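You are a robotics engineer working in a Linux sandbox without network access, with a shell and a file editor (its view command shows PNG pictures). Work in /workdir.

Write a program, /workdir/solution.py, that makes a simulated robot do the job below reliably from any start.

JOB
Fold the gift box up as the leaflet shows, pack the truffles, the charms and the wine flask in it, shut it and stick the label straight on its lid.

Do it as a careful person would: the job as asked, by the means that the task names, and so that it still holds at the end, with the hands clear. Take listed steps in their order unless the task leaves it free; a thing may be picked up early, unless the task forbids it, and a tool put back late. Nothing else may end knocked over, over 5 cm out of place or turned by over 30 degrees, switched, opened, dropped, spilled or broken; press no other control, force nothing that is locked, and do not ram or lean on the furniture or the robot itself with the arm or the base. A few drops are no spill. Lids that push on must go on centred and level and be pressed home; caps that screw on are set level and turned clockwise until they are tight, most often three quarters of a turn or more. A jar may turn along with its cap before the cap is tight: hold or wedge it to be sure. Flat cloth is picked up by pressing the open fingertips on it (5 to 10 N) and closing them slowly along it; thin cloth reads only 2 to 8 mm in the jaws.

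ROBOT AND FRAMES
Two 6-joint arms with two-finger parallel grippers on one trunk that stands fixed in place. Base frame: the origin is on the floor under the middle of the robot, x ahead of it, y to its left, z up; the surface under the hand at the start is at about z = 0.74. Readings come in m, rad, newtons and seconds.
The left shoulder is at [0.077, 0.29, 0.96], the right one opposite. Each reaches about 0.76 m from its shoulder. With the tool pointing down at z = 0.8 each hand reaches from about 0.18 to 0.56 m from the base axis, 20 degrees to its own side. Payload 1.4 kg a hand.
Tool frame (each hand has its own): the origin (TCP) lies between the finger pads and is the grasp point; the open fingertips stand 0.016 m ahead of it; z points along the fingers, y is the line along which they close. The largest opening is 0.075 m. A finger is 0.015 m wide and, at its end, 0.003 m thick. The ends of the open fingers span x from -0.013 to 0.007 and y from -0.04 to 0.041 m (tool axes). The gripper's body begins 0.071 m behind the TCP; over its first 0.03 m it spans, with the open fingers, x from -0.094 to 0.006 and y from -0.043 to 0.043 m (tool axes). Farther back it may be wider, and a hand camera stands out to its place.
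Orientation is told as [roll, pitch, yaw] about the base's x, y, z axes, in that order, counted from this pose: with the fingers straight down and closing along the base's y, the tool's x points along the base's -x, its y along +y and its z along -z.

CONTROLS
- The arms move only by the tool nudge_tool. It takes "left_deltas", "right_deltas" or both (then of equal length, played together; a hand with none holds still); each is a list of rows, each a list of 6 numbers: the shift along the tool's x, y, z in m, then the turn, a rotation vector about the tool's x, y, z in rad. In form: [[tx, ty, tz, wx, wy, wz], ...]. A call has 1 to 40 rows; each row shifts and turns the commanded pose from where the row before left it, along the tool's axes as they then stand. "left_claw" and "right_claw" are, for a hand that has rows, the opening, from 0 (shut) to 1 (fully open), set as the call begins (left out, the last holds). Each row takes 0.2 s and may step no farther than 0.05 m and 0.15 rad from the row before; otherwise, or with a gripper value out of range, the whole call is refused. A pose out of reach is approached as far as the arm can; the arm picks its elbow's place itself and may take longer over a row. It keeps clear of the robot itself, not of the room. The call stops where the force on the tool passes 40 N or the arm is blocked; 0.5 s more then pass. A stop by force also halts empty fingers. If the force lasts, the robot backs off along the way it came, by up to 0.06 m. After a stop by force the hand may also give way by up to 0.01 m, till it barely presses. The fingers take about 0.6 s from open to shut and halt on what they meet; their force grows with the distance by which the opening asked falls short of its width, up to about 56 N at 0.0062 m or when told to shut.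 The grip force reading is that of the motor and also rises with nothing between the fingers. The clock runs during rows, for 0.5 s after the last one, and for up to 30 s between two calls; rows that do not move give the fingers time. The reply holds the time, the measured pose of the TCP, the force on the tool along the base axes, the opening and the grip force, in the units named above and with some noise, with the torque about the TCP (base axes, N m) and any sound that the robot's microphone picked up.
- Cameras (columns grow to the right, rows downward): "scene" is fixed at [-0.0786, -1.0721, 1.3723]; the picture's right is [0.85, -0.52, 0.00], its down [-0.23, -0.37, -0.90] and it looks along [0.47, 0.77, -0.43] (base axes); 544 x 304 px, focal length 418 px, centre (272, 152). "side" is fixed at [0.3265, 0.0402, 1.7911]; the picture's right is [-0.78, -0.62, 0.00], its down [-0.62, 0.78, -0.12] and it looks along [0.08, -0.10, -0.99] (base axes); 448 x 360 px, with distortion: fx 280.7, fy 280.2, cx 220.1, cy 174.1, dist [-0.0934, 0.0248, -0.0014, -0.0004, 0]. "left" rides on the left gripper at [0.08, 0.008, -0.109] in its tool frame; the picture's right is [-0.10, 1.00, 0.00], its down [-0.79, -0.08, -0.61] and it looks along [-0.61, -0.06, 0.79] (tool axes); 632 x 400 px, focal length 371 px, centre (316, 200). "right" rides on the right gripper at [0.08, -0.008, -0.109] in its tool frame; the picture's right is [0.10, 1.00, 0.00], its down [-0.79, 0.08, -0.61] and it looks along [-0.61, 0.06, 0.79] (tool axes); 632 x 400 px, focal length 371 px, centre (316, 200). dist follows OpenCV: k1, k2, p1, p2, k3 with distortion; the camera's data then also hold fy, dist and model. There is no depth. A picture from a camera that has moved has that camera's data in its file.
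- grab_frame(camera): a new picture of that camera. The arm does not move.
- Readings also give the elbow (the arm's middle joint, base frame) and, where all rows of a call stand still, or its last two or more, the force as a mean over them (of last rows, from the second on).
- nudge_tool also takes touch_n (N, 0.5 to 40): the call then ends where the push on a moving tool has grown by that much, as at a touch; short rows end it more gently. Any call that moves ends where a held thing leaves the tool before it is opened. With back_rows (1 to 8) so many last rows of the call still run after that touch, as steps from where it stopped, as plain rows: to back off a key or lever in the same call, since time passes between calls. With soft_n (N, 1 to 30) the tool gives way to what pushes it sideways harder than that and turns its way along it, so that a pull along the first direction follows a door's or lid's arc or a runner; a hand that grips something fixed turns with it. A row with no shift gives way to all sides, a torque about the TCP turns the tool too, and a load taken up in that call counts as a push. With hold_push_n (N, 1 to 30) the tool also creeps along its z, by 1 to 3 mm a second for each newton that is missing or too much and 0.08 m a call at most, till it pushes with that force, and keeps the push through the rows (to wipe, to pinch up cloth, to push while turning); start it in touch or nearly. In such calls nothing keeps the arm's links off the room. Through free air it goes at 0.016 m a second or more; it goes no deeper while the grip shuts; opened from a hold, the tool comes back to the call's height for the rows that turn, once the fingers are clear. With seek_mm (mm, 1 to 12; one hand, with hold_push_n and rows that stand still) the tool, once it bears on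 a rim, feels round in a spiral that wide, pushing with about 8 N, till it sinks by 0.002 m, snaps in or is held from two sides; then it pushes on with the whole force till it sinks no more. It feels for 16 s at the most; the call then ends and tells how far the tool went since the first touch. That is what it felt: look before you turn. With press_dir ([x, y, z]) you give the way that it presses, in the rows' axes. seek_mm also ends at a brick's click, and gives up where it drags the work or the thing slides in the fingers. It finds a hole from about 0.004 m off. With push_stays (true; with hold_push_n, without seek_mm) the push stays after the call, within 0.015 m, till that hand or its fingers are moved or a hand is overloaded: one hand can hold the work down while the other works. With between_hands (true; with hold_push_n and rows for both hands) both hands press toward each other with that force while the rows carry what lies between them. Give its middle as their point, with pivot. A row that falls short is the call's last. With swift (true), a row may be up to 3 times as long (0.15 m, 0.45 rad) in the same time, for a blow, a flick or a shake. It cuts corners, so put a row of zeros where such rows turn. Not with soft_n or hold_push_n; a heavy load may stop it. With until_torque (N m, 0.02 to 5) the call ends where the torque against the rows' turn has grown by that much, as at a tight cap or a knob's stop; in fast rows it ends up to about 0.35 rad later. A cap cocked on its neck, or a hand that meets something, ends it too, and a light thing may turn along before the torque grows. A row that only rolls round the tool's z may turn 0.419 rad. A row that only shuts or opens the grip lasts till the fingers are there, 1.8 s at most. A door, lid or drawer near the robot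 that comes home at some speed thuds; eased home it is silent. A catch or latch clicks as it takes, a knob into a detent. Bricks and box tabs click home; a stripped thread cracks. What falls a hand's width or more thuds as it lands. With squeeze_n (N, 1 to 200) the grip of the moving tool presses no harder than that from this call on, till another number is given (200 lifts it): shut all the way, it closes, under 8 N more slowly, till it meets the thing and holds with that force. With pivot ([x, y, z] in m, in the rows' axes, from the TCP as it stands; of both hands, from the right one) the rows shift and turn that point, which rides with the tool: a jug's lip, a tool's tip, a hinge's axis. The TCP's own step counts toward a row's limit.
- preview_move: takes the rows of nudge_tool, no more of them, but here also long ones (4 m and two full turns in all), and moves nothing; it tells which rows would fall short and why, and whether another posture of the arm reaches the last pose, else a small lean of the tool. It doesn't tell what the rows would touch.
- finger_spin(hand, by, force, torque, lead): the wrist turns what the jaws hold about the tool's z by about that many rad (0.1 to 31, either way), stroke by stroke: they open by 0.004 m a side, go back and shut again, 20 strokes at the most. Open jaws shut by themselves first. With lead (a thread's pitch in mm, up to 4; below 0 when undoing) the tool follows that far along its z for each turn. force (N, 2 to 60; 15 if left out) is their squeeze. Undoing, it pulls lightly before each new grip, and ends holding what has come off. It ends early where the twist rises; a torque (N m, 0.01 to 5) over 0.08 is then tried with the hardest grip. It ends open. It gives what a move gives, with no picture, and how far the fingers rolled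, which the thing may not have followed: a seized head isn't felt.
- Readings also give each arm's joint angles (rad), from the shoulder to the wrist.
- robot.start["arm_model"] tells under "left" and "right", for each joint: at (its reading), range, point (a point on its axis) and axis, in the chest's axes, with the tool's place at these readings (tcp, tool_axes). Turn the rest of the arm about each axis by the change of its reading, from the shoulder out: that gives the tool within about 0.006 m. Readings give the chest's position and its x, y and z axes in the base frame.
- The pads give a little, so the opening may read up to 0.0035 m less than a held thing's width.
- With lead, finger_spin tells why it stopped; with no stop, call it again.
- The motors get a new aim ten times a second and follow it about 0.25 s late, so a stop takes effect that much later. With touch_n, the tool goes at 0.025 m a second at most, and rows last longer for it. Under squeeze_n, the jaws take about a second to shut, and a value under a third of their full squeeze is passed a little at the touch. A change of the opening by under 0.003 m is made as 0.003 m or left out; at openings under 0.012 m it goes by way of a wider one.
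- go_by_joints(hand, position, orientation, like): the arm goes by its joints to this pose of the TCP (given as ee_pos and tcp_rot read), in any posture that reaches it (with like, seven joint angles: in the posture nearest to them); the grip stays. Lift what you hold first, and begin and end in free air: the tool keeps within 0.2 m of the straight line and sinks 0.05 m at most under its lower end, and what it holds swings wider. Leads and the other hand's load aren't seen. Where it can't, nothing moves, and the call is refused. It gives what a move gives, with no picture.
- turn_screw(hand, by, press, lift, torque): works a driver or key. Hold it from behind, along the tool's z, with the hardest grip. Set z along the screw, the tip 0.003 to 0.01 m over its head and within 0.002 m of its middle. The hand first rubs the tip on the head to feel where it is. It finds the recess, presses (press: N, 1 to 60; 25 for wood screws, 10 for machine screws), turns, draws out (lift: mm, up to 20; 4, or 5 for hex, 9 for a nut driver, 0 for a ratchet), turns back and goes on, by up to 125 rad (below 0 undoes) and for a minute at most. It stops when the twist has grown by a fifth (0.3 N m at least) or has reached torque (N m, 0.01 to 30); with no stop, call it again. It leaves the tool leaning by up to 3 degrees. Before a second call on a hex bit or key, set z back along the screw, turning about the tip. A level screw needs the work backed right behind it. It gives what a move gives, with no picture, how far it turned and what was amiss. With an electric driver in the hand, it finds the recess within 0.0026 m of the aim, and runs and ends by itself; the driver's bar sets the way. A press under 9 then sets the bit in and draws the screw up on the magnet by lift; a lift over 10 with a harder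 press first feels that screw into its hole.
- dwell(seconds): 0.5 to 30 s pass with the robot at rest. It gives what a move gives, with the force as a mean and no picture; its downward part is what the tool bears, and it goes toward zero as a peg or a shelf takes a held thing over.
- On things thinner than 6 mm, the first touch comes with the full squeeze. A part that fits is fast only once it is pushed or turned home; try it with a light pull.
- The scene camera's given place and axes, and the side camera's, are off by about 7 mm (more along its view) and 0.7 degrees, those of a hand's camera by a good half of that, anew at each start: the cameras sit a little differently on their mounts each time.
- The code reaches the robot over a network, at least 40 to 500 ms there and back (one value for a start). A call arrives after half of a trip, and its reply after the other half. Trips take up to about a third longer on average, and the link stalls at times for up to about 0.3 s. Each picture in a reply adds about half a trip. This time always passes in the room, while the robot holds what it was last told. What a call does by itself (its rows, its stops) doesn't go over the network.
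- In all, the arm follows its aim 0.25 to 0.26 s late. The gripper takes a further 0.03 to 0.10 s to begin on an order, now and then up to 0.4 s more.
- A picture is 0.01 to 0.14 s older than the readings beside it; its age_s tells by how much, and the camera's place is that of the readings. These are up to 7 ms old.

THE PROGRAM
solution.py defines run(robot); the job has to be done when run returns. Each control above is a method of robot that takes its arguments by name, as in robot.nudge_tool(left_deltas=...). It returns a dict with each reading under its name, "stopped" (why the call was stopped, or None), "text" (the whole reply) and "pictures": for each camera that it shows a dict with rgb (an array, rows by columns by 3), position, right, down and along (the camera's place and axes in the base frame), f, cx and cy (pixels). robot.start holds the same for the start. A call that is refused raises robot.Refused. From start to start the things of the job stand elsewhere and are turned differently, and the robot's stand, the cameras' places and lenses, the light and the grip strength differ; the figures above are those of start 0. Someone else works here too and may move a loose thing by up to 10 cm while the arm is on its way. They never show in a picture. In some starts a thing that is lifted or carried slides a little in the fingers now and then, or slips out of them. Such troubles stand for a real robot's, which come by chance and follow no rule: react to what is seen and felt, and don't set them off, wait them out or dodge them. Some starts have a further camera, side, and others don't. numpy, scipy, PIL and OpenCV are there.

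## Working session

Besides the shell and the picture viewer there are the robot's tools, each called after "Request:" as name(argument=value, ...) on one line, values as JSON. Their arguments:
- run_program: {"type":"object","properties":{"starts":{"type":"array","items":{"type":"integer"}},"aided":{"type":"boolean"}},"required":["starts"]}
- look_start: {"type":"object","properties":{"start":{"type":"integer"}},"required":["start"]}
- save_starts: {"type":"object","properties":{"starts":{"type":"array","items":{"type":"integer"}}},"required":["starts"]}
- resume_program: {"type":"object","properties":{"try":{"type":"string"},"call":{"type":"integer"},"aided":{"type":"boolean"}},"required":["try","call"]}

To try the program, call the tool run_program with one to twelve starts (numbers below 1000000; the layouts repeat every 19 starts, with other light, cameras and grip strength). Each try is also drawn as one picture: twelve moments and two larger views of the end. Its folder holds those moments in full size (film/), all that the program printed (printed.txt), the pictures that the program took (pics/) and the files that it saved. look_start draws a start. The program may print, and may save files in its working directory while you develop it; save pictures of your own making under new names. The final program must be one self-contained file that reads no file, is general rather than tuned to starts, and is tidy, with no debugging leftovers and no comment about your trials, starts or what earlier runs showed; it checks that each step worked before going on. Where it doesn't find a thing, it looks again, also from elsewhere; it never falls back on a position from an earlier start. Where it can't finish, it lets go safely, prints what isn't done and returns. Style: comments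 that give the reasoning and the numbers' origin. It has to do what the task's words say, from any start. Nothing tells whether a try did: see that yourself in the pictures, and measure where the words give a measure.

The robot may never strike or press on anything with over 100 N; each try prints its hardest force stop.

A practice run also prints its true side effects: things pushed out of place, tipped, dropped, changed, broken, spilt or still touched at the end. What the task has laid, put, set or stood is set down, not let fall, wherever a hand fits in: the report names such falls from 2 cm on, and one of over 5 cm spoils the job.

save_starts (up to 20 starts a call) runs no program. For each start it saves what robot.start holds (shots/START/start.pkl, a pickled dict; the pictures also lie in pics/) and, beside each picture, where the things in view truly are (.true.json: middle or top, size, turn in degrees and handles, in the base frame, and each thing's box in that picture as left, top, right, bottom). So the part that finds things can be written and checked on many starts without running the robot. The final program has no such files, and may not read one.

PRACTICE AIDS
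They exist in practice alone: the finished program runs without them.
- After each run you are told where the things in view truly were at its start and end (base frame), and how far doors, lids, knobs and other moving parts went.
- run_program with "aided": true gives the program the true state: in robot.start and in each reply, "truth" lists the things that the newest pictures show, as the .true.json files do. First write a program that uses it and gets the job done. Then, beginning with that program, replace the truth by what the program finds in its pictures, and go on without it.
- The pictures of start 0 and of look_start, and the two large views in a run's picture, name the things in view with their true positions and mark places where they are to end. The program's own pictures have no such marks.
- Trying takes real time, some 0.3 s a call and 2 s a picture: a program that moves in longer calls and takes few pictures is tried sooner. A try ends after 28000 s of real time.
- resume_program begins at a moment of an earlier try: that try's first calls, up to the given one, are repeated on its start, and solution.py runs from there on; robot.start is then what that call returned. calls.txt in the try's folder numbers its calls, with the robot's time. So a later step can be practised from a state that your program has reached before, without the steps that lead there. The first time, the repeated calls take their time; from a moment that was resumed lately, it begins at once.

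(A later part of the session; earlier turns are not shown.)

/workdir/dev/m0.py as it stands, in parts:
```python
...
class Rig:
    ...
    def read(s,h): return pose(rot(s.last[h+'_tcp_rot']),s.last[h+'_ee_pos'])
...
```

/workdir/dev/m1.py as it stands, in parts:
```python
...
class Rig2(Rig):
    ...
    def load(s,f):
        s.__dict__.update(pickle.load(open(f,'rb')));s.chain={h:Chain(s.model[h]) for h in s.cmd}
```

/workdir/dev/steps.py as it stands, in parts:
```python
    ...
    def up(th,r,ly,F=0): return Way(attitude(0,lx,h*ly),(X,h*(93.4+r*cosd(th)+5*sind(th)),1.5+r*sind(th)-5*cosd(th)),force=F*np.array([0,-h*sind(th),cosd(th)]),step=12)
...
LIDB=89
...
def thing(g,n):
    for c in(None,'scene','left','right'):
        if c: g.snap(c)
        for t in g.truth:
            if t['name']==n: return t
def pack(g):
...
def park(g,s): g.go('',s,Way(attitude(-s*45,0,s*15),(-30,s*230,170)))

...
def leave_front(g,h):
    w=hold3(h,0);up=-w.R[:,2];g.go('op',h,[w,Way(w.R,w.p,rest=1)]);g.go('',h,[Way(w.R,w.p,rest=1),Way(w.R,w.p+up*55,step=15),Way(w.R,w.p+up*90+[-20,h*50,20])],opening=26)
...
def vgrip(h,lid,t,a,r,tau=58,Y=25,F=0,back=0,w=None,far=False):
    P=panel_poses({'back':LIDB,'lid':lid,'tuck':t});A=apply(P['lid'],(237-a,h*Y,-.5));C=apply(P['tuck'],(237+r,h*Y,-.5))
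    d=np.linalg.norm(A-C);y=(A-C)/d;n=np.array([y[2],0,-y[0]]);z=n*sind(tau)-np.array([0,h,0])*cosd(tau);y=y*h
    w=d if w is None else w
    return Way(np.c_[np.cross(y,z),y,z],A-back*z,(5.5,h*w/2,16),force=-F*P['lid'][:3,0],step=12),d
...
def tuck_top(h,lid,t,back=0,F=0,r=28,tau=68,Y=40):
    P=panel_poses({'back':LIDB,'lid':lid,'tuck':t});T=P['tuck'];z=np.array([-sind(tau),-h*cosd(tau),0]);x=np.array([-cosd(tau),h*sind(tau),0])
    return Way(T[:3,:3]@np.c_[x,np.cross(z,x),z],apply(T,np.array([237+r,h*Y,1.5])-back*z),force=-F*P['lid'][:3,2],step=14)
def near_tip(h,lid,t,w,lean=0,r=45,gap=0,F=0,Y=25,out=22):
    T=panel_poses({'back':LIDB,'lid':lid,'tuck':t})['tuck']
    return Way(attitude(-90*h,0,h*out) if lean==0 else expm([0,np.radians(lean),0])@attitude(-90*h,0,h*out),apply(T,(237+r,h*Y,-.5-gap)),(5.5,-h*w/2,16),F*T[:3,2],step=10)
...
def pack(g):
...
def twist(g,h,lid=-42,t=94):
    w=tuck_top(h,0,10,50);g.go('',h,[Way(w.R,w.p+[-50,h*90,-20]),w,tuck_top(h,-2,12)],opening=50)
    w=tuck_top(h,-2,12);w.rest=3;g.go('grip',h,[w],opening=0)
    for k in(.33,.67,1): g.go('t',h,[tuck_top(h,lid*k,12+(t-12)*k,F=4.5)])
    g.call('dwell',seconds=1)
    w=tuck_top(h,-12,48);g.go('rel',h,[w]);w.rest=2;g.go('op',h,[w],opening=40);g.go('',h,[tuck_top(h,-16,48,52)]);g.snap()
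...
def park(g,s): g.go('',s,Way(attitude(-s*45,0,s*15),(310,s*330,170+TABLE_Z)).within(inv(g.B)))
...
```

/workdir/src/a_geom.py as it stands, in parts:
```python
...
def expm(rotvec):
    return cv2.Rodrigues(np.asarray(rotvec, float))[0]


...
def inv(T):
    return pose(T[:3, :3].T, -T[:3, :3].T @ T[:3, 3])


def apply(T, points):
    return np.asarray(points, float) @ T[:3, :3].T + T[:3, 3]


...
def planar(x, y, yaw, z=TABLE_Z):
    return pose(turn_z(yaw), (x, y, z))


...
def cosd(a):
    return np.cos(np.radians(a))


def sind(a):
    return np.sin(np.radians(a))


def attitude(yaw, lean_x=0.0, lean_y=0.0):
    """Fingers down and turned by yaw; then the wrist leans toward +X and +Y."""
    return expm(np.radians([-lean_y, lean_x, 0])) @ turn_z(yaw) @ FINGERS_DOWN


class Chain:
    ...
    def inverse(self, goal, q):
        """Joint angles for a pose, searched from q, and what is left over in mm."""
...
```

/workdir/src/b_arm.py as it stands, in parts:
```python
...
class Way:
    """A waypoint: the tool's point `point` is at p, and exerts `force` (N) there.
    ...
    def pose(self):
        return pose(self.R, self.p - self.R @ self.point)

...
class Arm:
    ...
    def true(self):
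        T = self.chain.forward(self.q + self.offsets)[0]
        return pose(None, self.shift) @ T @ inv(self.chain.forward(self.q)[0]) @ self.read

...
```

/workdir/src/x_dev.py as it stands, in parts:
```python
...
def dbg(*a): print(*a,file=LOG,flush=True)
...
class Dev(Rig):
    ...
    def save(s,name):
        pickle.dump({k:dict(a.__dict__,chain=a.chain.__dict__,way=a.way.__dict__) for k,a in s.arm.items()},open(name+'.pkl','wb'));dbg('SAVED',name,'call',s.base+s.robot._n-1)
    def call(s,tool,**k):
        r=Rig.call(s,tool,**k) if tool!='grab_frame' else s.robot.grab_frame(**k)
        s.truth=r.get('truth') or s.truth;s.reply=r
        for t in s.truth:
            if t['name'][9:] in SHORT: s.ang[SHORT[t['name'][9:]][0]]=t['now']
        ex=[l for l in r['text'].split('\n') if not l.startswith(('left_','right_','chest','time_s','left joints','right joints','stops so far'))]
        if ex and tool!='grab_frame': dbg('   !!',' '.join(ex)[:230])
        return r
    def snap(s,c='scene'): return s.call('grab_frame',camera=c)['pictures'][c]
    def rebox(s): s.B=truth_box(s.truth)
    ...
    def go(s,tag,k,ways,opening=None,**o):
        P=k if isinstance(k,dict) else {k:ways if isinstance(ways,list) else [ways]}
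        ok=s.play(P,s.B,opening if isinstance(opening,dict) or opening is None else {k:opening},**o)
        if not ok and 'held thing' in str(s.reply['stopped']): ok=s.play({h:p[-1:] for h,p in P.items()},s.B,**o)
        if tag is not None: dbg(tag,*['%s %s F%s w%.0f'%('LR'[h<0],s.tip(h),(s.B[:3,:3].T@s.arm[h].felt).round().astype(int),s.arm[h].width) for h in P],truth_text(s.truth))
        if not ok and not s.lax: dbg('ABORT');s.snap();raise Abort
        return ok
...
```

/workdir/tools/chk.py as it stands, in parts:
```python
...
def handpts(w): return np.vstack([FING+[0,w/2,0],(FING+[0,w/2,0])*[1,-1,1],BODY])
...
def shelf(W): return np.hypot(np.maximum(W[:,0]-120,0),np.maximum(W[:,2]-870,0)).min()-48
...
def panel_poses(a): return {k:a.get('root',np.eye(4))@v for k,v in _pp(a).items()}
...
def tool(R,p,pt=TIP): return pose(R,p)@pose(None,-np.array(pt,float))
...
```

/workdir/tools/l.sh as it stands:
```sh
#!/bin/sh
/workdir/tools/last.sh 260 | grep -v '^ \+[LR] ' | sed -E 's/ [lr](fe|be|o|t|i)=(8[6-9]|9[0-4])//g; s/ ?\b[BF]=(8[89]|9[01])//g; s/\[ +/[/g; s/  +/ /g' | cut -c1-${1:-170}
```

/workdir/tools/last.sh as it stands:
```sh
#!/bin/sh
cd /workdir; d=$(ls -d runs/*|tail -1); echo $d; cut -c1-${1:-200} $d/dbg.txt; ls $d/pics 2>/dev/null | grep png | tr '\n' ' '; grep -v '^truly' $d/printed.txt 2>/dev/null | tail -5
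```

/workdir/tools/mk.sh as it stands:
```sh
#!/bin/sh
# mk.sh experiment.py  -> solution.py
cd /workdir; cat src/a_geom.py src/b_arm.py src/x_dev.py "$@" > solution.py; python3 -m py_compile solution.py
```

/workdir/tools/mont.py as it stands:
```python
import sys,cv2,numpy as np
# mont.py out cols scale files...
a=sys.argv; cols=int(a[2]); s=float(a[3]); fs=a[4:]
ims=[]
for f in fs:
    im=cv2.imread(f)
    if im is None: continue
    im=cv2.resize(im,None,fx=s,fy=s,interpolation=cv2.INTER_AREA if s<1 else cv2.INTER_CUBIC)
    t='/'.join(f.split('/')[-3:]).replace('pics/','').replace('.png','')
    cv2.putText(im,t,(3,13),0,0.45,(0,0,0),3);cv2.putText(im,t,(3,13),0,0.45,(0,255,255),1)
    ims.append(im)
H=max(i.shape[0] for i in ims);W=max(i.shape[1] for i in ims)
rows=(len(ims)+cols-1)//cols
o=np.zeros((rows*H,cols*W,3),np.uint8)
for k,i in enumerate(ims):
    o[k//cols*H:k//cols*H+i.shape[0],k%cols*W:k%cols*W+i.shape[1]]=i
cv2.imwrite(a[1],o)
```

```bash
cd /workdir; cat >> dev/steps.py <<'E'
def far_tip(h,lid,w,lean,a=40,F=0,Y=25,gap=0):
    T=panel_poses({'back':LIDB,'lid':lid})['lid']
    return Way(expm([0,np.radians(lean),0])@attitude(-90*h,0,h*22),apply(T,(237-a,h*Y,-.5-gap)),(5.5,h*w/2,16),(0,0,-F),step=7)
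def shut(g,h):
    g.go('',h,[near_tip(h,-12,49,55,gap=35),near_tip(h,-12,49,55,gap=8)],opening=55)
    for l,t,F in((-9,55,1),(-3,70,2),(2,85,3),(3,100,4),(3,112,4)): g.go('A',h,[near_tip(h,l,t,55,F=F)])
    def V(l,t=118,F=3):
        k=np.clip(l/62,0,1);w=vgrip(h,l,t,31+8.6*k,45-5*k,68,F=F,w=41)[0];w.step=10;return w
    w=V(3,F=0);w.rest=2;g.go('V',h,[w],opening=41)
    for l in(12,25,38,48,55,62): g.go('B%d'%l,h,[V(l)])
    g.snap()
    g.go('C',h,[far_tip(h,64,50,-12,F=3)],opening=50);g.go('C',h,[far_tip(h,66,62,0,F=4)],opening=62)
    for l,F in((74,5),(82,6),(89,7),(91,10)): g.go('C%d'%l,h,[far_tip(h,l,62,3,F=F)])
    g.call('dwell',seconds=2);g.go('up',h,[far_tip(h,90,62,3,gap=6)]);g.go('up',h,[far_tip(h,90,62,3,gap=25)]);g.go('up',h,[far_tip(h,90,62,3,gap=70)]);g.call('dwell',seconds=5);g.snap();g.go('end',h,[far_tip(h,90,62,3,gap=70)])
E
cat > dev/g7.py <<'E'
def main(robot):
    g=Dev(robot,'064_start7/s18',264);s=-1;h=1
    leave_front(g,s);park(g,s);g.rebox();shut(g,h);g.save('s19')
E
tools/mk.sh dev/steps.py dev/g7.py
```

```text
(no output)
```

Request:
resume_program(try="064_start7", call=264, aided=true)

```text
start 7: the program ran to its end; ended at 547 s after 31 calls; force stops 0; side effects: gift box flap is still touched; picture: runs/065_start7/film.png
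truly, at the start (base frame, m): gift box middle [0.383, 0.024, 0.741], turned -70.0 degrees; truffles middle [0.388, 0.352, 0.753], turned 74.0 degrees; gift box inside top [0.387, 0.026, 0.743], turned -70.0 degrees; charms middle [0.47, 0.328, 0.753], turned 74.0 degrees; wine flask middle [0.307, 0.376, 0.755], turned 164.0 degrees; label middle [0.395, -0.358, 0.815], turned -105.0 degrees; gift box left inner wall middle [0.313, 0.218, 0.741], turned to 0.0 degrees (shut 90.0, open 0.0); gift box left wall top middle [0.326, 0.182, 0.741], turned to 0.0 degrees (shut 90.0, open 0.0); gift box left outer wall middle [0.339, 0.146, 0.741], turned to -0.0 degrees (shut 90.0, open 0.0); gift box front wall middle [0.297, -0.007, 0.741], turned to 0.0 degrees (shut 90.0, open 0.0); gift box right front ear middle [0.338, -0.115, 0.741], turned to -0.0 degrees (shut 90.0, open 0.0); gift box left back ear middle [0.429, 0.164, 0.741], turned to 0.0 degrees (shut 90.0, open 0.0); gift box left front ear middle [0.259, 0.101, 0.741], turned to -0.0 degrees (shut 90.0, open 0.0); gift tray middle [0.388, 0.352, 0.746], turned 74.0 degrees; gift box right outer wall middle [0.428, -0.097, 0.741], turned to -0.0 degrees (shut 90.0, open 0.0); gift box left lid wing middle [0.517, 0.189, 0.741], turned to 0.0 degrees (shut 90.0, open 0.0)
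truly, at the end (base frame, m): gift box middle [0.284, -0.001, 0.741], turned -81.0 degrees; truffles middle [0.277, 0.004, 0.751], turned 102.0 degrees; gift box inside top [0.288, 0.0, 0.743], turned -81.0 degrees; charms middle [0.279, 0.007, 0.768], turned 101.0 degrees; wine flask middle [0.281, 0.004, 0.786], turned -167.0 degrees; label middle [0.395, -0.358, 0.815], turned -105.0 degrees; gift box lid middle [0.335, 0.008, 0.867], turned to 6.8 degrees (shut 90.0, open 0.0); gift box tuck flap middle [0.304, 0.003, 0.941], turned to 45.6 degrees (shut 90.0, open 0.0); gift box left lid wing middle [0.295, 0.087, 0.864], turned to 84.2 degrees (shut 90.0, open 0.0); gift box left wall top middle [0.27, 0.088, 0.813], turned to 81.6 degrees (shut 90.0, open 0.0); gift box right lid wing middle [0.322, -0.078, 0.864], turned to 88.3 degrees (shut 90.0, open 0.0); gift box back wall middle [0.34, 0.009, 0.777], turned to 89.5 degrees (shut 90.0, open 0.0); gift box left inner wall middle [0.27, 0.085, 0.779], turned to 97.8 degrees (shut 90.0, open 0.0); gift box left outer wall middle [0.269, 0.092, 0.777], turned to 89.7 degrees (shut 90.0, open 0.0); gift box right wall top middle [0.299, -0.09, 0.813], turned to 84.7 degrees (shut 90.0, open 0.0); gift box front wall middle [0.229, -0.01, 0.777], turned to 90.5 degrees (shut 90.0, open 0.0)
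truly, parts that move: gift box left inner wall turns from 90 (shut) to 0 (open) degrees: 0 at the start, 0 to 99.1 on the way, 97.8 at the end; gift box left wall top turns from 90 (shut) to 0 (open) degrees: 0 at the start, 0 to 81.6 on the way, 81.6 at the end; gift box left outer wall turns from 90 (shut) to 0 (open) degrees: -0 at the start, -0 to 90.2 on the way, 89.7 at the end; gift box front wall turns from 90 (shut) to 0 (open) degrees: 0 at the start, 0 to 90.9 on the way, 90.5 at the end; gift box right front ear turns from 90 (shut) to 0 (open) degrees: -0 at the start, -0 to 89.5 on the way, 89.5 at the end; gift box left back ear turns from 90 (shut) to 0 (open) degrees: 0 at the start, 0 to 0 on the way, 0 at the end; gift box left front ear turns from 90 (shut) to 0 (open) degrees: -0 at the start, -0 to 89.7 on the way, 89.5 at the end; gift box right outer wall turns from 90 (shut) to 0 (open) degrees: -0 at the start, -0 to 89.6 on the way, 89.6 at the end
```

```bash
cd /workdir; tools/l.sh | sed -E 's/ l[it]=[0-9]+//g'
```

```text
runs/065_start7
op R [-59.5 -46.2 49.1] F[-2 -1 1] w3 L=-12 T=49 box(349 5 741 y9 t0) lw=84 rw=88
A L [41.9 27.3 210.9] F[4 -3 0] w55 L=-16 T=38 box(349 5 741 y9 t0) lw=84 rw=88
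A L [21.7 28.1 199.0] F[3 -2 1] w55 L=-13 T=42 box(349 5 741 y9 t0) lw=84 rw=88
A L [16.7 26.6 183.7] F[-1 1 2] w55 L=-9 T=50 box(349 5 741 y9 t0) lw=84 rw=88
A L [28.2 26.2 174.0] F[3 1 9] w55 L=-15 T=49 box(349 5 741 y9 t0) lw=84 rw=88
A L [39.6 25.9 167.1] F[1 1 5] w55 L=-21 T=49 box(349 5 741 y9 t0) lw=84 rw=88
V L [64.2 24.3 151.6] F[-1 1 1] w41 L=-9 T=36 box(349 5 741 y9 t0) lw=84 rw=88
B12 L [58.4 23.7 149.8] F[4 -1 8] w42 L=-5 T=41 box(349 5 741 y9 t0) lw=84 rw=88
B25 L [46.1 23.0 149.2] F[1 0 12] w42 L=5 T=44 box(349 5 741 y9 t0) lw=84 rw=88
B38 L [35.3 23.4 146.1] F[-1 1 16] w43 L=14 T=48 box(349 5 741 y9 t0) lw=84 rw=88
B48 L [29.3 22.5 141.5] F[-4 5 16] w43 L=29 T=47 box(350 4 745 y9 t4) lw=87 rw=88
B55 L [24.9 23.0 136.7] F[-3 1 14] w44 L=40 T=46 box(350 4 748 y9 t6) lw=88 rw=88
B62 L [21.0 23.0 132.0] F[-3 -1 13] w44 L=48 T=45 box(351 4 750 y9 t8) lw=88 rw=88
C L [32.3 21.3 130.6] F[-2 7 20] w52 L=31 T=49 box(358 4 744 y8 t3) lw=87 rw=88
C L [35.0 21.6 121.6] F[-1 3 23] w64 L=25 T=49 box(359 4 742 y9 t0) lw=86 rw=88
C74 L [39.9 17.9 113.0] F[4 1 20] w64 L=13 T=74 box(353 1 741 y9 t0) lw=84 rw=88
C82 L [38.5 18.8 105.0] F[2 2 25] w64 L=13 T=80 box(353 1 741 y9 t0) lw=84 rw=88
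C89 L [39.3 19.4 99.9] F[0 7 34] w64 L=14 T=88 box(353 1 742 y9 t0) lw=84 rw=88
C91 L [42.0 19.7 98.5] F[-1 12 38] w64 L=18 T=88 box(353 1 743 y9 t2) lw=84 rw=88
up L [42.6 16.4 106.9] F[1 7 22] w64 L=15 T=88 box(353 1 741 y9 t0) lw=84 rw=88
up L [20.7 17.2 111.2] F[5 0 7] w64 L=8 T=88 box(326 -2 741 y8 t0) lw=84 rw=88
 !! stopped in row 7 (left hand): the held thing left the tool; the commanded pose is now the measured one
up L [-10.8 25.6 144.0] F[0 0 -1] w62 L=7 T=46 box(284 -1 741 y9 t0) lw=84 rt=85 rw=88
end L [-10.7 25.4 144.1] F[0 0 0] w62 L=7 T=46 box(284 -1 741 y9 t0) lw=84 rt=85 rw=88
SAVED s19 call 295
315_scene.png 332_scene.png 345_scene.png 
```

```bash
cd /workdir; ls runs/065_start7/film; cat runs/065_start7/calls.txt | sed -n '265,275p' | cut -c1-150; python3 tools/mont.py v/a.png 3 1 $(ls runs/065_start7/film/*.png | head -6)
```

```text
00_355s.png
01_376s.png
02_396s.png
03_417s.png
04_440s.png
05_463s.png
06_463s.png
07_490s.png
08_501s.png
09_525s.png
10_546s.png
11_547s.png
265 502.9 s nudge_tool
266 505.8 s nudge_tool
267 508.3 s nudge_tool
268 511.2 s nudge_tool
269 512.3 s nudge_tool
270 513.6 s nudge_tool
271 514.9 s nudge_tool
272 516.0 s nudge_tool
273 516.9 s nudge_tool
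274 518.4 s nudge_tool
275 519.4 s nudge_tool
```

View /workdir/v/a.png

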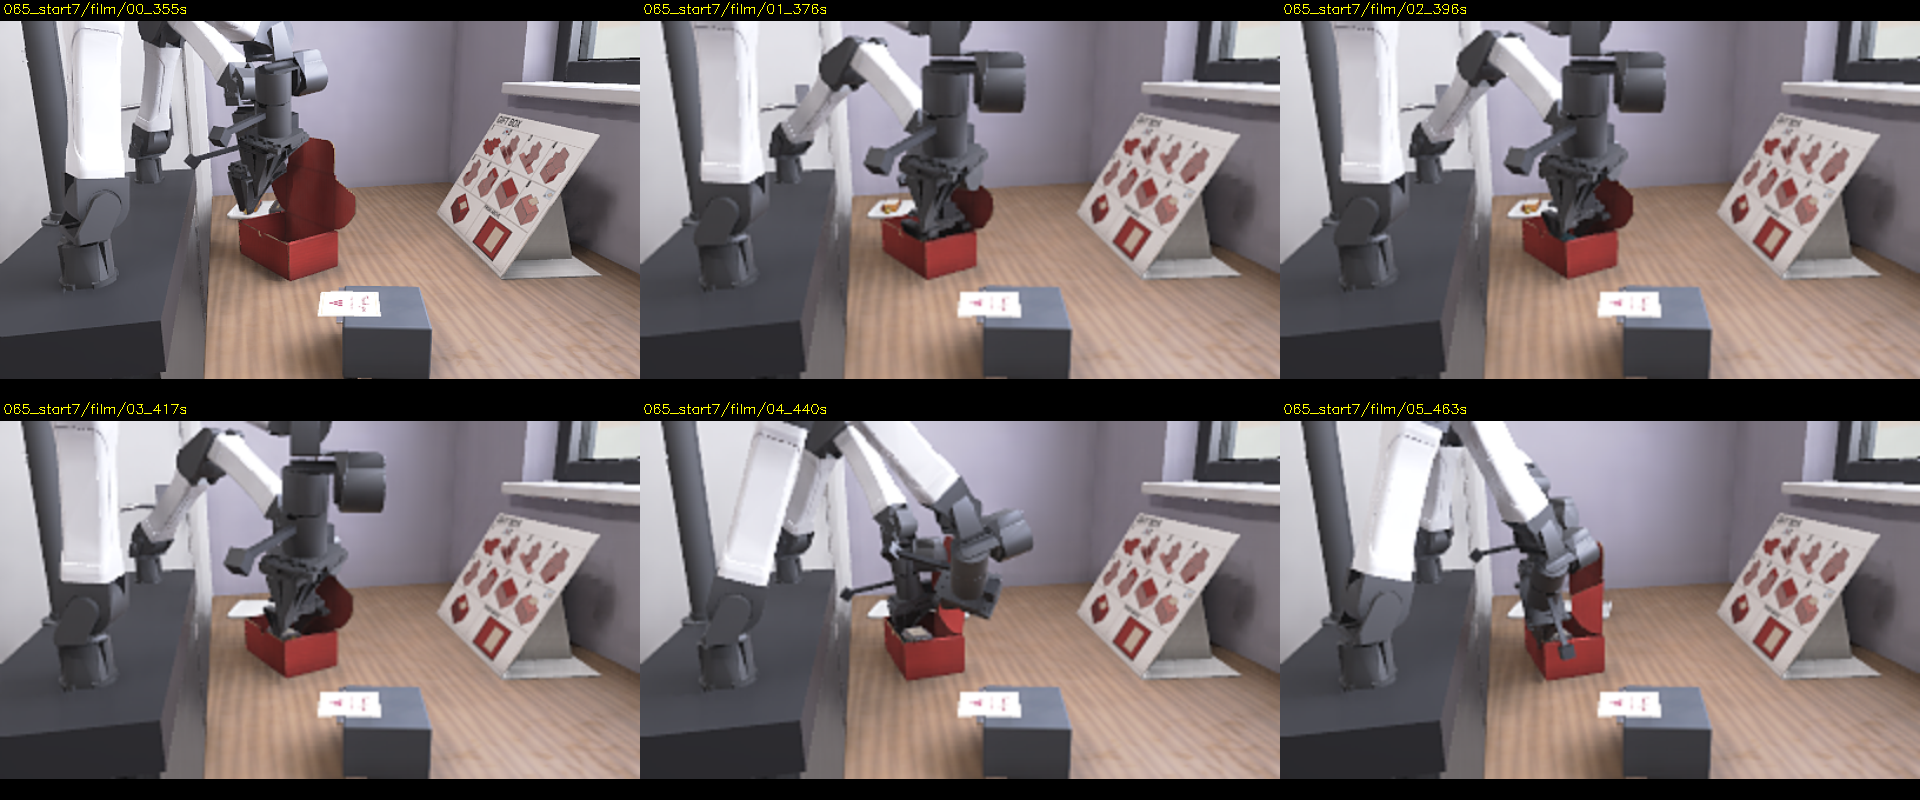

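```bash
cd /workdir; python3 - <<'E'
s=open('dev/steps.py').read()
s=s.replace("g.go('',h,[near_tip(h,-12,49,55,gap=35),near_tip(h,-12,49,55,gap=8)],opening=55)","w=near_tip(h,-12,49,55,gap=30);g.go('',h,[tuck_top(h,-14,48,68),Way(w.R,w.p+[0,0,18],w.point),w,near_tip(h,-12,49,55,gap=8)],opening=55)")
open('dev/steps.py','w').write(s)
E
tools/mk.sh dev/steps.py dev/g7.py
```

```text
(no output)
```

Request:
resume_program(try="064_start7", call=264, aided=true)

```text
start 7: the program ran to its end; ended at 531 s after 23 calls; force stops 1, the hardest at 49 N; side effects: gift box lid is still touched; gift box flap is still touched; picture: runs/066_start7/film.png
truly, at the start (base frame, m): gift box middle [0.383, 0.024, 0.741], turned -70.0 degrees; truffles middle [0.388, 0.352, 0.753], turned 74.0 degrees; gift box inside top [0.387, 0.026, 0.743], turned -70.0 degrees; charms middle [0.47, 0.328, 0.753], turned 74.0 degrees; wine flask middle [0.307, 0.376, 0.755], turned 164.0 degrees; label middle [0.395, -0.358, 0.815], turned -105.0 degrees; gift box left inner wall middle [0.313, 0.218, 0.741], turned to 0.0 degrees (shut 90.0, open 0.0); gift box left wall top middle [0.326, 0.182, 0.741], turned to 0.0 degrees (shut 90.0, open 0.0); gift box left outer wall middle [0.339, 0.146, 0.741], turned to -0.0 degrees (shut 90.0, open 0.0); gift box front wall middle [0.297, -0.007, 0.741], turned to 0.0 degrees (shut 90.0, open 0.0); gift box right front ear middle [0.338, -0.115, 0.741], turned to -0.0 degrees (shut 90.0, open 0.0); gift box left back ear middle [0.429, 0.164, 0.741], turned to 0.0 degrees (shut 90.0, open 0.0); gift box left front ear middle [0.259, 0.101, 0.741], turned to -0.0 degrees (shut 90.0, open 0.0); gift tray middle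 [0.388, 0.352, 0.746], turned 74.0 degrees; gift box right outer wall middle [0.428, -0.097, 0.741], turned to -0.0 degrees (shut 90.0, open 0.0); gift box left lid wing middle [0.517, 0.189, 0.741], turned to 0.0 degrees (shut 90.0, open 0.0)
truly, at the end (base frame, m): gift box middle [0.347, 0.005, 0.741], turned -81.0 degrees; truffles middle [0.343, 0.009, 0.751], turned 102.0 degrees; charms middle [0.345, 0.012, 0.768], turned 101.0 degrees; wine flask middle [0.344, 0.009, 0.786], turned -168.0 degrees; label middle [0.395, -0.358, 0.815], turned -105.0 degrees; gift box lid middle [0.355, 0.006, 0.84], turned to 59.7 degrees (shut 90.0, open 0.0); gift box tuck flap middle [0.301, -0.003, 0.835], turned to 107.0 degrees (shut 90.0, open 0.0); gift box left lid wing middle [0.329, 0.086, 0.817], turned to 88.6 degrees (shut 90.0, open 0.0); gift box left wall top middle [0.332, 0.094, 0.813], turned to 81.4 degrees (shut 90.0, open 0.0); gift box front wall middle [0.291, -0.004, 0.777], turned to 89.8 degrees (shut 90.0, open 0.0); gift box left inner wall middle [0.333, 0.09, 0.779], turned to 97.9 degrees (shut 90.0, open 0.0); gift box left outer wall middle [0.332, 0.097, 0.777], turned to 89.7 degrees (shut 90.0, open 0.0); gift box back wall middle [0.402, 0.014, 0.777], turned to 90.6 degrees (shut 90.0, open 0.0); gift box right lid wing middle [0.355, -0.078, 0.817], turned to 88.6 degrees (shut 90.0, open 0.0); gift box right wall top middle [0.361, -0.084, 0.813], turned to 85.7 degrees (shut 90.0, open 0.0); gift box right inner wall middle [0.361, -0.081, 0.778], turned to 93.7 degrees (shut 90.0, open 0.0)
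truly, parts that move: gift box left inner wall turns from 90 (shut) to 0 (open) degrees: 0 at the start, 0 to 98 on the way, 97.9 at the end; gift box left wall top turns from 90 (shut) to 0 (open) degrees: 0 at the start, 0 to 81.4 on the way, 81.4 at the end; gift box left outer wall turns from 90 (shut) to 0 (open) degrees: -0 at the start, -0 to 89.7 on the way, 89.7 at the end; gift box front wall turns from 90 (shut) to 0 (open) degrees: 0 at the start, 0 to 90.7 on the way, 89.8 at the end; gift box right front ear turns from 90 (shut) to 0 (open) degrees: -0 at the start, -0 to 89.5 on the way, 89.5 at the end; gift box left back ear turns from 90 (shut) to 0 (open) degrees: 0 at the start, 0 to 89.5 on the way, 89.5 at the end; gift box left front ear turns from 90 (shut) to 0 (open) degrees: -0 at the start, -0 to -0 on the way, -0 at the end; gift box right outer wall turns from 90 (shut) to 0 (open) degrees: -0 at the start, -0 to 89.6 on the way, 89.6 at the end
```

```bash
cd /workdir; tools/l.sh | sed -E 's/ l[it]=[0-9]+//g'
```

```text
runs/066_start7
op R [-60.4 -45.5 49.1] F[-2 -2 1] w3 L=-12 T=49 box(349 5 741 y9 t0) lw=84 rw=88
A L [44.3 26.5 211.6] F[5 -4 1] w55 L=-7 T=53 box(349 5 741 y9 t0) lw=84 rw=88
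A L [22.5 26.2 200.1] F[4 -3 3] w55 T=67 box(349 5 741 y9 t0) lw=84 rw=88
A L [9.3 26.8 184.5] F[2 -3 4] w55 L=5 T=85 box(349 5 741 y9 t0) lw=84 rw=88
A L [9.7 27.2 172.7] F[1 0 5] w55 L=6 T=102 box(349 5 741 y9 t0) lw=84 rw=88
A L [14.6 27.8 164.0] F[-1 -1 4] w55 L=6 T=117 box(349 5 741 y9 t0) lw=84 rw=88
V L [53.2 26.3 152.1] F[-2 1 2] w41 T=118 box(349 5 741 y9 t0) lw=84 rw=88
B12 L [41.7 26.6 146.3] F[2 -2 3] w41 L=12 T=122 box(349 5 741 y9 t0) lw=84 rw=88
B25 L [30.0 25.4 141.6] F[2 -3 4] w41 L=21 T=126 box(349 5 741 y9 t0) lw=84 rw=88
B38 L [21.4 24.7 134.3] F[1 -2 5] w41 L=29 T=131 box(349 5 741 y9 t0) lw=87 rw=88
B48 L [13.8 24.5 126.1] F[-1 -2 4] w41 L=39 T=133 box(349 5 741 y9 t0) lw=88 rw=88
B55 L [9.5 24.8 120.5] F[0 -2 4] w41 L=45 T=133 box(349 5 741 y9 t0) lw=88 rw=88
B62 L [5.9 24.4 114.2] F[0 -3 4] w32 L=55 T=144 box(348 5 741 y9 t0) lw=88 rw=88
C L [3.0 22.8 108.5] F[1 1 3] w48 L=56 T=121 box(348 5 741 y9 t0) lw=89 rw=89
C L [4.7 23.5 105.5] F[0 1 7] w63 L=55 T=105 box(347 5 741 y9 t0) lw=88 rw=88
C74 L [6.5 22.7 101.9] F[-1 5 21] w63 L=55 T=105 box(347 5 741 y9 t0) lw=88 rw=88
C82 L [4.2 24.8 95.4] F[1 6 32] w64 L=55 T=105 box(347 5 741 y9 t0) lw=88 rw=88
 !! stopped in row 2 (left hand): the force on the tool passed its limit at 49 N (the readings are from after the stop); the commanded pose is now the measured one
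C89 L [-21.7 16.9 100.5] F[-1 0 7] w63 L=60 T=107 box(347 5 741 y9 t0) lw=89 rw=89
ABORT
316_scene.png 333_scene.png 339_scene.png 
```

```bash
cd /workdir; cat >> dev/steps.py <<'E'
def shut(g,h):
    w=near_tip(h,-12,49,55,gap=30);g.go('',h,[tuck_top(h,-14,48,68),Way(w.R,w.p+[0,0,18],w.point),w,near_tip(h,-12,49,55,gap=8)],opening=55)
    g.go('A',h,[near_tip(h,l,t,55,F=F) for l,t,F in((-9,55,1),(-3,70,2),(2,85,3),(3,100,3.5),(3,112,3.5))])
    def V(l,t=116):
        w=near_tip(h,l,t,47,min(0,31-l),r=44);w.force=np.array([-.5,0,-4.5]);return w
    g.go('V',h,[V(5)],opening=47)
    for l in(15,30,45,55,62,68): g.go('B%d'%l,h,[V(l)])
    g.go('C',h,[far_tip(h,70,62,-15,46,F=4),far_tip(h,72,62,0,46,F=5)],opening=62)
    for l,F in((78,5),(84,6),(89,7),(91,10)): g.go('C%d'%l,h,[far_tip(h,l,62,3,46,F=F)])
    g.call('dwell',seconds=2)
    for gap in(6,15,70): g.go('up',h,[far_tip(h,90,62,3,46,gap=gap)])
    g.call('dwell',seconds=5);g.snap();g.go('end',h,[far_tip(h,90,62,3,46,gap=70)])
E
tools/mk.sh dev/steps.py dev/g7.py
```

```text
(no output)
```

Request:
resume_program(try="064_start7", call=264, aided=true)

```text
start 7: the program ran to its end; ended at 542 s after 24 calls; force stops 0; side effects: none; picture: runs/067_start7/film.png
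truly, at the start (base frame, m): gift box middle [0.383, 0.024, 0.741], turned -70.0 degrees; truffles middle [0.388, 0.352, 0.753], turned 74.0 degrees; gift box inside top [0.387, 0.026, 0.743], turned -70.0 degrees; charms middle [0.47, 0.328, 0.753], turned 74.0 degrees; wine flask middle [0.307, 0.376, 0.755], turned 164.0 degrees; label middle [0.395, -0.358, 0.815], turned -105.0 degrees; gift box left inner wall middle [0.313, 0.218, 0.741], turned to 0.0 degrees (shut 90.0, open 0.0); gift box left wall top middle [0.326, 0.182, 0.741], turned to 0.0 degrees (shut 90.0, open 0.0); gift box left outer wall middle [0.339, 0.146, 0.741], turned to -0.0 degrees (shut 90.0, open 0.0); gift box front wall middle [0.297, -0.007, 0.741], turned to 0.0 degrees (shut 90.0, open 0.0); gift box right front ear middle [0.338, -0.115, 0.741], turned to -0.0 degrees (shut 90.0, open 0.0); gift box left back ear middle [0.429, 0.164, 0.741], turned to 0.0 degrees (shut 90.0, open 0.0); gift box left front ear middle [0.259, 0.101, 0.741], turned to -0.0 degrees (shut 90.0, open 0.0); gift tray middle [0.388, 0.352, 0.746], turned 74.0 degrees; gift box right outer wall middle [0.428, -0.097, 0.741], turned to -0.0 degrees (shut 90.0, open 0.0); gift box left lid wing middle [0.517, 0.189, 0.741], turned to 0.0 degrees (shut 90.0, open 0.0)
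truly, at the end (base frame, m): gift box middle [0.344, 0.004, 0.741], turned -80.0 degrees; truffles middle [0.341, 0.009, 0.751], turned 102.0 degrees; charms middle [0.343, 0.012, 0.768], turned 101.0 degrees; wine flask middle [0.342, 0.009, 0.786], turned -167.0 degrees; label middle [0.395, -0.358, 0.815], turned -105.0 degrees; gift box lid middle [0.344, 0.004, 0.81], turned to 91.3 degrees (shut 90.0, open 0.0); gift box left wall top middle [0.329, 0.093, 0.813], turned to 81.4 degrees (shut 90.0, open 0.0); gift box front wall middle [0.288, -0.005, 0.777], turned to 89.3 degrees (shut 90.0, open 0.0); gift box tuck flap middle [0.291, -0.005, 0.776], turned to 88.3 degrees (shut 90.0, open 0.0); gift box left lid wing middle [0.332, 0.086, 0.784], turned to 89.2 degrees (shut 90.0, open 0.0); gift box left inner wall middle [0.329, 0.089, 0.779], turned to 98.0 degrees (shut 90.0, open 0.0); gift box left outer wall middle [0.328, 0.096, 0.777], turned to 89.7 degrees (shut 90.0, open 0.0); gift box right wall top middle [0.36, -0.085, 0.813], turned to 85.9 degrees (shut 90.0, open 0.0); gift box back wall middle [0.399, 0.014, 0.777], turned to 91.1 degrees (shut 90.0, open 0.0); gift box right lid wing middle [0.36, -0.077, 0.784], turned to 89.2 degrees (shut 90.0, open 0.0); gift box right inner wall middle [0.359, -0.081, 0.778], turned to 93.5 degrees (shut 90.0, open 0.0)
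truly, parts that move: gift box left inner wall turns from 90 (shut) to 0 (open) degrees: 0 at the start, 0 to 98 on the way, 98 at the end; gift box left wall top turns from 90 (shut) to 0 (open) degrees: 0 at the start, 0 to 81.4 on the way, 81.4 at the end; gift box left outer wall turns from 90 (shut) to 0 (open) degrees: -0 at the start, -0 to 89.7 on the way, 89.7 at the end; gift box front wall turns from 90 (shut) to 0 (open) degrees: 0 at the start, 0 to 90.7 on the way, 89.3 at the end; gift box right front ear turns from 90 (shut) to 0 (open) degrees: -0 at the start, -0 to 89.5 on the way, 89.5 at the end; gift box left back ear turns from 90 (shut) to 0 (open) degrees: 0 at the start, 0 to 89.5 on the way, 89.5 at the end; gift box left front ear turns from 90 (shut) to 0 (open) degrees: -0 at the start, -0 to -0 on the way, -0 at the end; gift box right outer wall turns from 90 (shut) to 0 (open) degrees: -0 at the start, -0 to 89.6 on the way, 89.6 at the end
```

```bash
cd /workdir; tools/l.sh | sed -E 's/ l[it]=[0-9]+//g'
```

```text
runs/067_start7
op R [-60.4 -45.5 49.1] F[-2 -2 1] w3 L=-12 T=49 box(349 5 741 y9 t0) lw=84 rw=88
A L [13.7 27.9 164.7] F[-1 0 4] w55 L=6 T=116 box(349 5 741 y9 t0) lw=84 rw=88
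V L [5.3 28.1 158.0] F[2 -4 5] w47 L=9 T=120 box(349 5 741 y9 t0) lw=84 rw=88
B15 L [-6.8 28.4 148.8] F[2 -2 2] w47 L=12 T=120 box(349 5 741 y9 t0) lw=84 rw=88
B30 L [-17.4 27.4 130.8] F[2 1 3] w38 L=22 T=137 box(345 4 741 y10 t0) lw=85 rw=88
B45 L [-32.0 26.7 109.4] F[2 -1 3] w48 L=36 T=130 box(345 4 742 y10 t0) lw=88 rw=88
B55 L [-38.7 26.5 92.8] F[1 -1 5] w48 L=50 T=130 box(345 4 741 y10 t0) lw=88 rw=88
B62 L [-42.8 26.3 80.3] F[1 0 6] w48 L=60 T=128 box(345 4 741 y10 t0) lw=89 rw=89
B68 L [-44.3 26.0 69.5] F[0 0 5] w48 L=68 T=127 box(345 4 741 y10 t0) lw=89 rw=89
C L [-2.0 26.1 92.2] F[-1 1 4] w62 L=72 T=103 box(344 4 741 y10 t0) lw=89 rw=89
C78 L [-3.6 26.2 85.3] F[-2 2 3] w62 L=79 T=99 box(344 4 741 y10 t0) lw=89 rw=89
C84 L [-5.0 25.8 79.3] F[1 -1 3] w62 L=86 T=93 box(344 4 741 y10 t0) lw=89 rw=89
C89 L [-5.2 26.2 73.8] F[0 -2 10] w62 L=91 T=88 box(344 4 741 y10 t0) lw=89 rw=89
C91 L [-6.2 25.9 73.0] F[-1 2 17] w62 L=91 T=88 box(344 4 741 y10 t0) lw=89 rw=89
up L [-4.9 25.6 78.9] F[-2 1 -1] w62 L=91 T=88 box(344 4 741 y10 t0) lw=89 rw=89
up L [-5.5 26.8 86.9] F[0 0 -1] w62 L=91 T=88 box(344 4 741 y10 t0) lw=89 rw=89
up L [-4.3 26.9 142.7] F[0 -1 0] w62 L=91 T=88 box(344 4 741 y10 t0) lw=89 rw=89
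end L [-4.2 26.7 143.0] F[0 -1 -2] w62 L=91 T=88 box(344 4 741 y10 t0) lw=89 rw=89
SAVED s19 call 288
316_scene.png 340_scene.png 
```

```bash
cd /workdir
cat >> dev/steps.py <<'E'
def label_att(psi,pitch,side):
    """side=+1: slope side to the left of the approach"""
    z=np.array([cosd(psi),sind(psi),0]);x=-side*np.array([-sind(psi),cosd(psi),0]);return expm([0,np.radians(pitch),0])@np.c_[x,np.cross(z,x),z]
E
cat > v/t.py <<'E'
import sys,json,glob;sys.path.insert(0,'/workdir/tools')
from chk import *
exec(open('/workdir/src/b_arm.py').read());exec(open('/workdir/dev/steps.py').read())
def ok(T):
    best=-99
    for q0 in(CH[-1].at,CH[-1].at*[1,1,1,0,1,0]):
        q,e=CH[-1].inverse(T,q0);mg=np.degrees(np.minimum(q-CH[-1].range[:,0],CH[-1].range[:,1]-q)).min()
        if e<1: best=max(best,mg)
    return min(best,shelf(apply(T,handpts(20)[::7]))+4,shelf(apply(T,[(-44,0,-170)]))-30)
T=[{t['name']:t for f in glob.glob('/workdir/shots/%d/pics/*.true.json'%k) for t in json.load(open(f))['things']} for k in range(19)]
print(T[0]['label'],[n for n in T[0] if 'gift box' not in n])
PS=range(-60,91,15)
def row(F): return ' '.join('%d:'%p+''.join('o' if ok(F@tool(label_att(ps,p,1 if ps>=0 else -1),(-24,0,0)))>5 else '.' for ps in PS) for p in(10,25,45))
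for k in range(19):
    l=T[k]['label'];print(k,l['centre'][:2],l['yaw']+90,row(planar(l['centre'][0]*1e3,l['centre'][1]*1e3,l['yaw']+90,815)))
for B in((345,0,8),(345,-90,8),(370,-40,-10)): print(B,row(planar(*B,z=825)@pose(None,(0,-18,0))))
E
python3 v/t.py
```

```text
{'name': 'label', 'centre': [0.502, -0.408, 0.815], 'size': [0.07, 0.08, 0.0], 'yaw': -110.0, 'tilt': 0, 'foot_top_z': [0.814, 0.816]} ['truffles', 'charms', 'wine flask', 'label']
0 [0.502, -0.408] -20.0 10:.o......o.. 25:..ooooooo.. 45:..oooooo...
1 [0.338, -0.446] 26.0 10:........... 25:........... 45:..oo.......
2 [0.399, -0.316] 16.0 10:........... 25:........... 45:oo.oo......
3 [0.331, -0.458] 19.0 10:........... 25:........... 45:..oo.......
4 [0.375, -0.527] -15.0 10:........... 25:........... 45:ooooo......
5 [0.369, -0.493] 28.0 10:........... 25:........... 45:.ooo.......
6 [0.477, -0.393] -28.0 10:........... 25:...ooo.oo.. 45:...oooooo..
7 [0.395, -0.358] -15.0 10:........... 25:........... 45:...oooo....
8 [0.464, -0.389] -34.0 10:........... 25:....oo...o. 45:....oooooo.
9 [0.365, -0.444] -19.0 10:........... 25:........... 45:.ooooo.....
10 [0.305, -0.456] 5.0 10:........... 25:........... 45:...........
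11 [0.447, -0.317] -31.0 10:........... 25:....oo..... 45:....oooooo.
12 [0.372, -0.445] 17.0 10:........... 25:........... 45:..oo.......
13 [0.386, -0.453] 19.0 10:........... 25:........... 45:.ooo.......
14 [0.341, -0.348] 30.0 10:........... 25:........... 45:...o.......
15 [0.351, -0.45] -13.0 10:........... 25:........... 45:.o.o.......
16 [0.327, -0.348] 15.0 10:........... 25:........... 45:...........
17 [0.402, -0.514] -37.0 10:........... 25:..ooo.o.... 45:..oooooo...
18 [0.316, -0.41] 8.0 10:........... 25:........... 45:...........
(345, 0, 8) 10:........... 25:........... 45:....ooooo..
(345, -90, 8) 10:........... 25:........... 45:....ooo.oo.
(370, -40, -10) 10:........... 25:........... 45:....ooooo..
```

```bash
cd /workdir; cat > dev/g7.py <<'E'
def lab(g,tag):
    g.snap();t=thing(g,'label');dbg(tag,'label',apply(inv(g.B),np.array(t['centre'])*1e3),t['size'],t['yaw'],t['tilt'],t['foot_top_z'])
def main(robot):
    g=Dev(robot,'067_start7/s19',288);s=-1;h=1
    park(g,h);g.snap();t=thing(g,'label');dbg([x for x in g.truth if 'gift box' not in x['name']]);g.B=planar(t['centre'][0]*1e3,t['centre'][1]*1e3,t['yaw']+90,815)
    R=label_att(0,52,1);w=40;up=(0,-w/2,16) if R[2,1]<0 else (0,w/2,16);lo=(0,-up[1],16)
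    g.go('',s,[Way(attitude(45,-20,0),(-40,0,130)),Way(R,(-50,0,60))],opening=w);g.snap('right')
    g.go('a',s,[Way(R,(-50,0,-12),lo,step=15),Way(R,(-26,0,-8),lo,step=8,rest=1)]);g.snap('right');lab(g,'under');g.save('s20')
    g.go('b',s,[Way(R,(-26,0,4),lo,step=4,rest=1)]);g.snap('right');lab(g,'lift')
    g.go('c',s,[Way(R,(-24,0,3),step=4,rest=4)],opening=0);g.snap('right');lab(g,'grip');g.save('s21')
    for z in(15,35,70): g.go('d',s,[Way(R,(-24+z/4,0,z),step=4,rest=1)]);g.snap('right');lab(g,'up')
    g.save('s22')
E
tools/mk.sh dev/steps.py dev/g7.py
```

```text
(no output)
```

Request:
resume_program(try="067_start7", call=288, aided=true)

```text
start 7: the program ran to its end; ended at 564 s after 22 calls; force stops 0; side effects: none; picture: runs/068_start7/film.png
truly, at the start (base frame, m): gift box middle [0.383, 0.024, 0.741], turned -70.0 degrees; truffles middle [0.388, 0.352, 0.753], turned 74.0 degrees; gift box inside top [0.387, 0.026, 0.743], turned -70.0 degrees; charms middle [0.47, 0.328, 0.753], turned 74.0 degrees; wine flask middle [0.307, 0.376, 0.755], turned 164.0 degrees; label middle [0.395, -0.358, 0.815], turned -105.0 degrees; gift box left inner wall middle [0.313, 0.218, 0.741], turned to 0.0 degrees (shut 90.0, open 0.0); gift box left wall top middle [0.326, 0.182, 0.741], turned to 0.0 degrees (shut 90.0, open 0.0); gift box left outer wall middle [0.339, 0.146, 0.741], turned to -0.0 degrees (shut 90.0, open 0.0); gift box front wall middle [0.297, -0.007, 0.741], turned to 0.0 degrees (shut 90.0, open 0.0); gift box right front ear middle [0.338, -0.115, 0.741], turned to -0.0 degrees (shut 90.0, open 0.0); gift box left back ear middle [0.429, 0.164, 0.741], turned to 0.0 degrees (shut 90.0, open 0.0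); gift box left front ear middle [0.259, 0.101, 0.741], turned to -0.0 degrees (shut 90.0, open 0.0); gift tray middle [0.388, 0.352, 0.746], turned 74.0 degrees; gift box right outer wall middle [0.428, -0.097, 0.741], turned to -0.0 degrees (shut 90.0, open 0.0); gift box left lid wing middle [0.517, 0.189, 0.741], turned to 0.0 degrees (shut 90.0, open 0.0)
truly, at the end (base frame, m): gift box middle [0.344, 0.004, 0.741], turned -80.0 degrees; truffles middle [0.341, 0.009, 0.751], turned 102.0 degrees; charms middle [0.343, 0.012, 0.768], turned 101.0 degrees; wine flask middle [0.342, 0.009, 0.786], turned -167.0 degrees; label middle [0.39, -0.357, 0.815], turned -105.0 degrees; label feeder middle [0.437, -0.369, 0.777], turned -105.0 degrees; gift tray middle [0.388, 0.352, 0.746], turned 74.0 degrees; gift box left wall top middle [0.329, 0.093, 0.813], turned to 81.4 degrees (shut 90.0, open 0.0); gift box right wall top middle [0.36, -0.085, 0.813], turned to 85.9 degrees (shut 90.0, open 0.0); gift box left inner wall middle [0.329, 0.089, 0.779], turned to 98.0 degrees (shut 90.0, open 0.0); gift box left lid wing middle [0.332, 0.086, 0.784], turned to 89.2 degrees (shut 90.0, open 0.0); gift box right outer wall middle [0.36, -0.088, 0.777], turned to 89.6 degrees (shut 90.0, open 0.0); gift box right front ear middle [0.328, -0.09, 0.776], turned to 89.5 degrees (shut 90.0, open 0.0); gift box right inner wall middle [0.359, -0.081, 0.778], turned to 93.5 degrees (shut 90.0, open 0.0); gift box right lid wing middle [0.36, -0.077, 0.784], turned to 89.2 degrees (shut 90.0, open 0.0); gift box right back ear middle [0.39, -0.079, 0.775], turned to 89.5 degrees (shut 90.0, open 0.0)
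truly, parts that move: gift box left inner wall turns from 90 (shut) to 0 (open) degrees: 0 at the start, 0 to 98 on the way, 98 at the end; gift box left wall top turns from 90 (shut) to 0 (open) degrees: 0 at the start, 0 to 81.4 on the way, 81.4 at the end; gift box left outer wall turns from 90 (shut) to 0 (open) degrees: -0 at the start, -0 to -0 on the way, -0 at the end; gift box front wall turns from 90 (shut) to 0 (open) degrees: 0 at the start, 0 to 90.7 on the way, 89.3 at the end; gift box right front ear turns from 90 (shut) to 0 (open) degrees: -0 at the start, -0 to 89.5 on the way, 89.5 at the end; gift box left back ear turns from 90 (shut) to 0 (open) degrees: 0 at the start, 0 to 89.5 on the way, 89.5 at the end; gift box left front ear turns from 90 (shut) to 0 (open) degrees: -0 at the start, -0 to -0 on the way, -0 at the end; gift box right outer wall turns from 90 (shut) to 0 (open) degrees: -0 at the start, -0 to 89.6 on the way, 89.6 at the end
```

```bash
cd /workdir; tools/l.sh 250| sed -E 's/ (l[it]|L|T|box\(.*\))=?[0-9]*\b//g'; d=$(ls -d runs/*|tail -1); python3 tools/mont.py v/a.png 3 .8 $(ls $d/pics/*right.png | head -7)
```

```text
runs/068_start7
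[{'name': 'truffles', 'centre': [0.341, 0.009, 0.751], 'size': [0.105, 0.05, 0.017], 'yaw': 102.0, 'tilt': 0, 'foot_top_z': [0.743, 0.76]}, {'name': 'charms', 'centre': [0.343, 0.012, 0.768], 'size': [0.08, 0.05, 0.016], 'yaw': 101.0, 'tilt': 0, 'foo
a R [-32.1 -0.9 -9.8] F[-2 1 1] w40 box(344 4 741 y10 t0) lw=89 rw=89
under label [1.0 0.3 5.0] [0.07, 0.08, 0.0] -105.0 0 [0.815, 0.824]
SAVED s20 call 295
b R [-26.7 -0.0 4.6] F[-1 0 -1] w40 box(344 4 741 y10 t0) lw=89 rw=89
lift label [4.1 0.1 11.0] [0.07, 0.08, 0.0] -105.0 0 [0.815, 0.836]
c R [-24.3 -2.0 5.6] F[1 -1 1] w0 box(344 4 741 y10 t0) lw=89 rw=89
grip label [-5.1 -0.3 0.0] [0.07, 0.08, 0.0] -105.0 0 [0.814, 0.816]
SAVED s21 call 301
d R [-21.2 -0.7 16.4] F[-1 1 -1] w0 box(344 4 741 y10 t0) lw=89 rw=89
up label [-5.1 -0.3 0.0] [0.07, 0.08, 0.0] -105.0 0 [0.814, 0.816]
d R [-16.8 -0.5 37.4] F[1 0 0] w0 box(344 4 741 y10 t0) lw=89 rw=89
up label [-5.1 -0.3 0.0] [0.07, 0.08, 0.0] -105.0 0 [0.814, 0.816]
d R [-7.4 -0.4 71.9] F[1 -1 -2] w0 box(344 4 741 y10 t0) lw=89 rw=89
up label [-5.1 -0.3 0.0] [0.07, 0.08, 0.0] -105.0 0 [0.814, 0.816]
SAVED s22 call 310
344_scene.png 346_right.png 348_right.png 349_scene.png 351_right.png 352_scene.png 354_right.png 355_scene.png 357_right.png 358_scene.png 360_right.png 361_scene.png 363_right.png 364_scene.png 
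```

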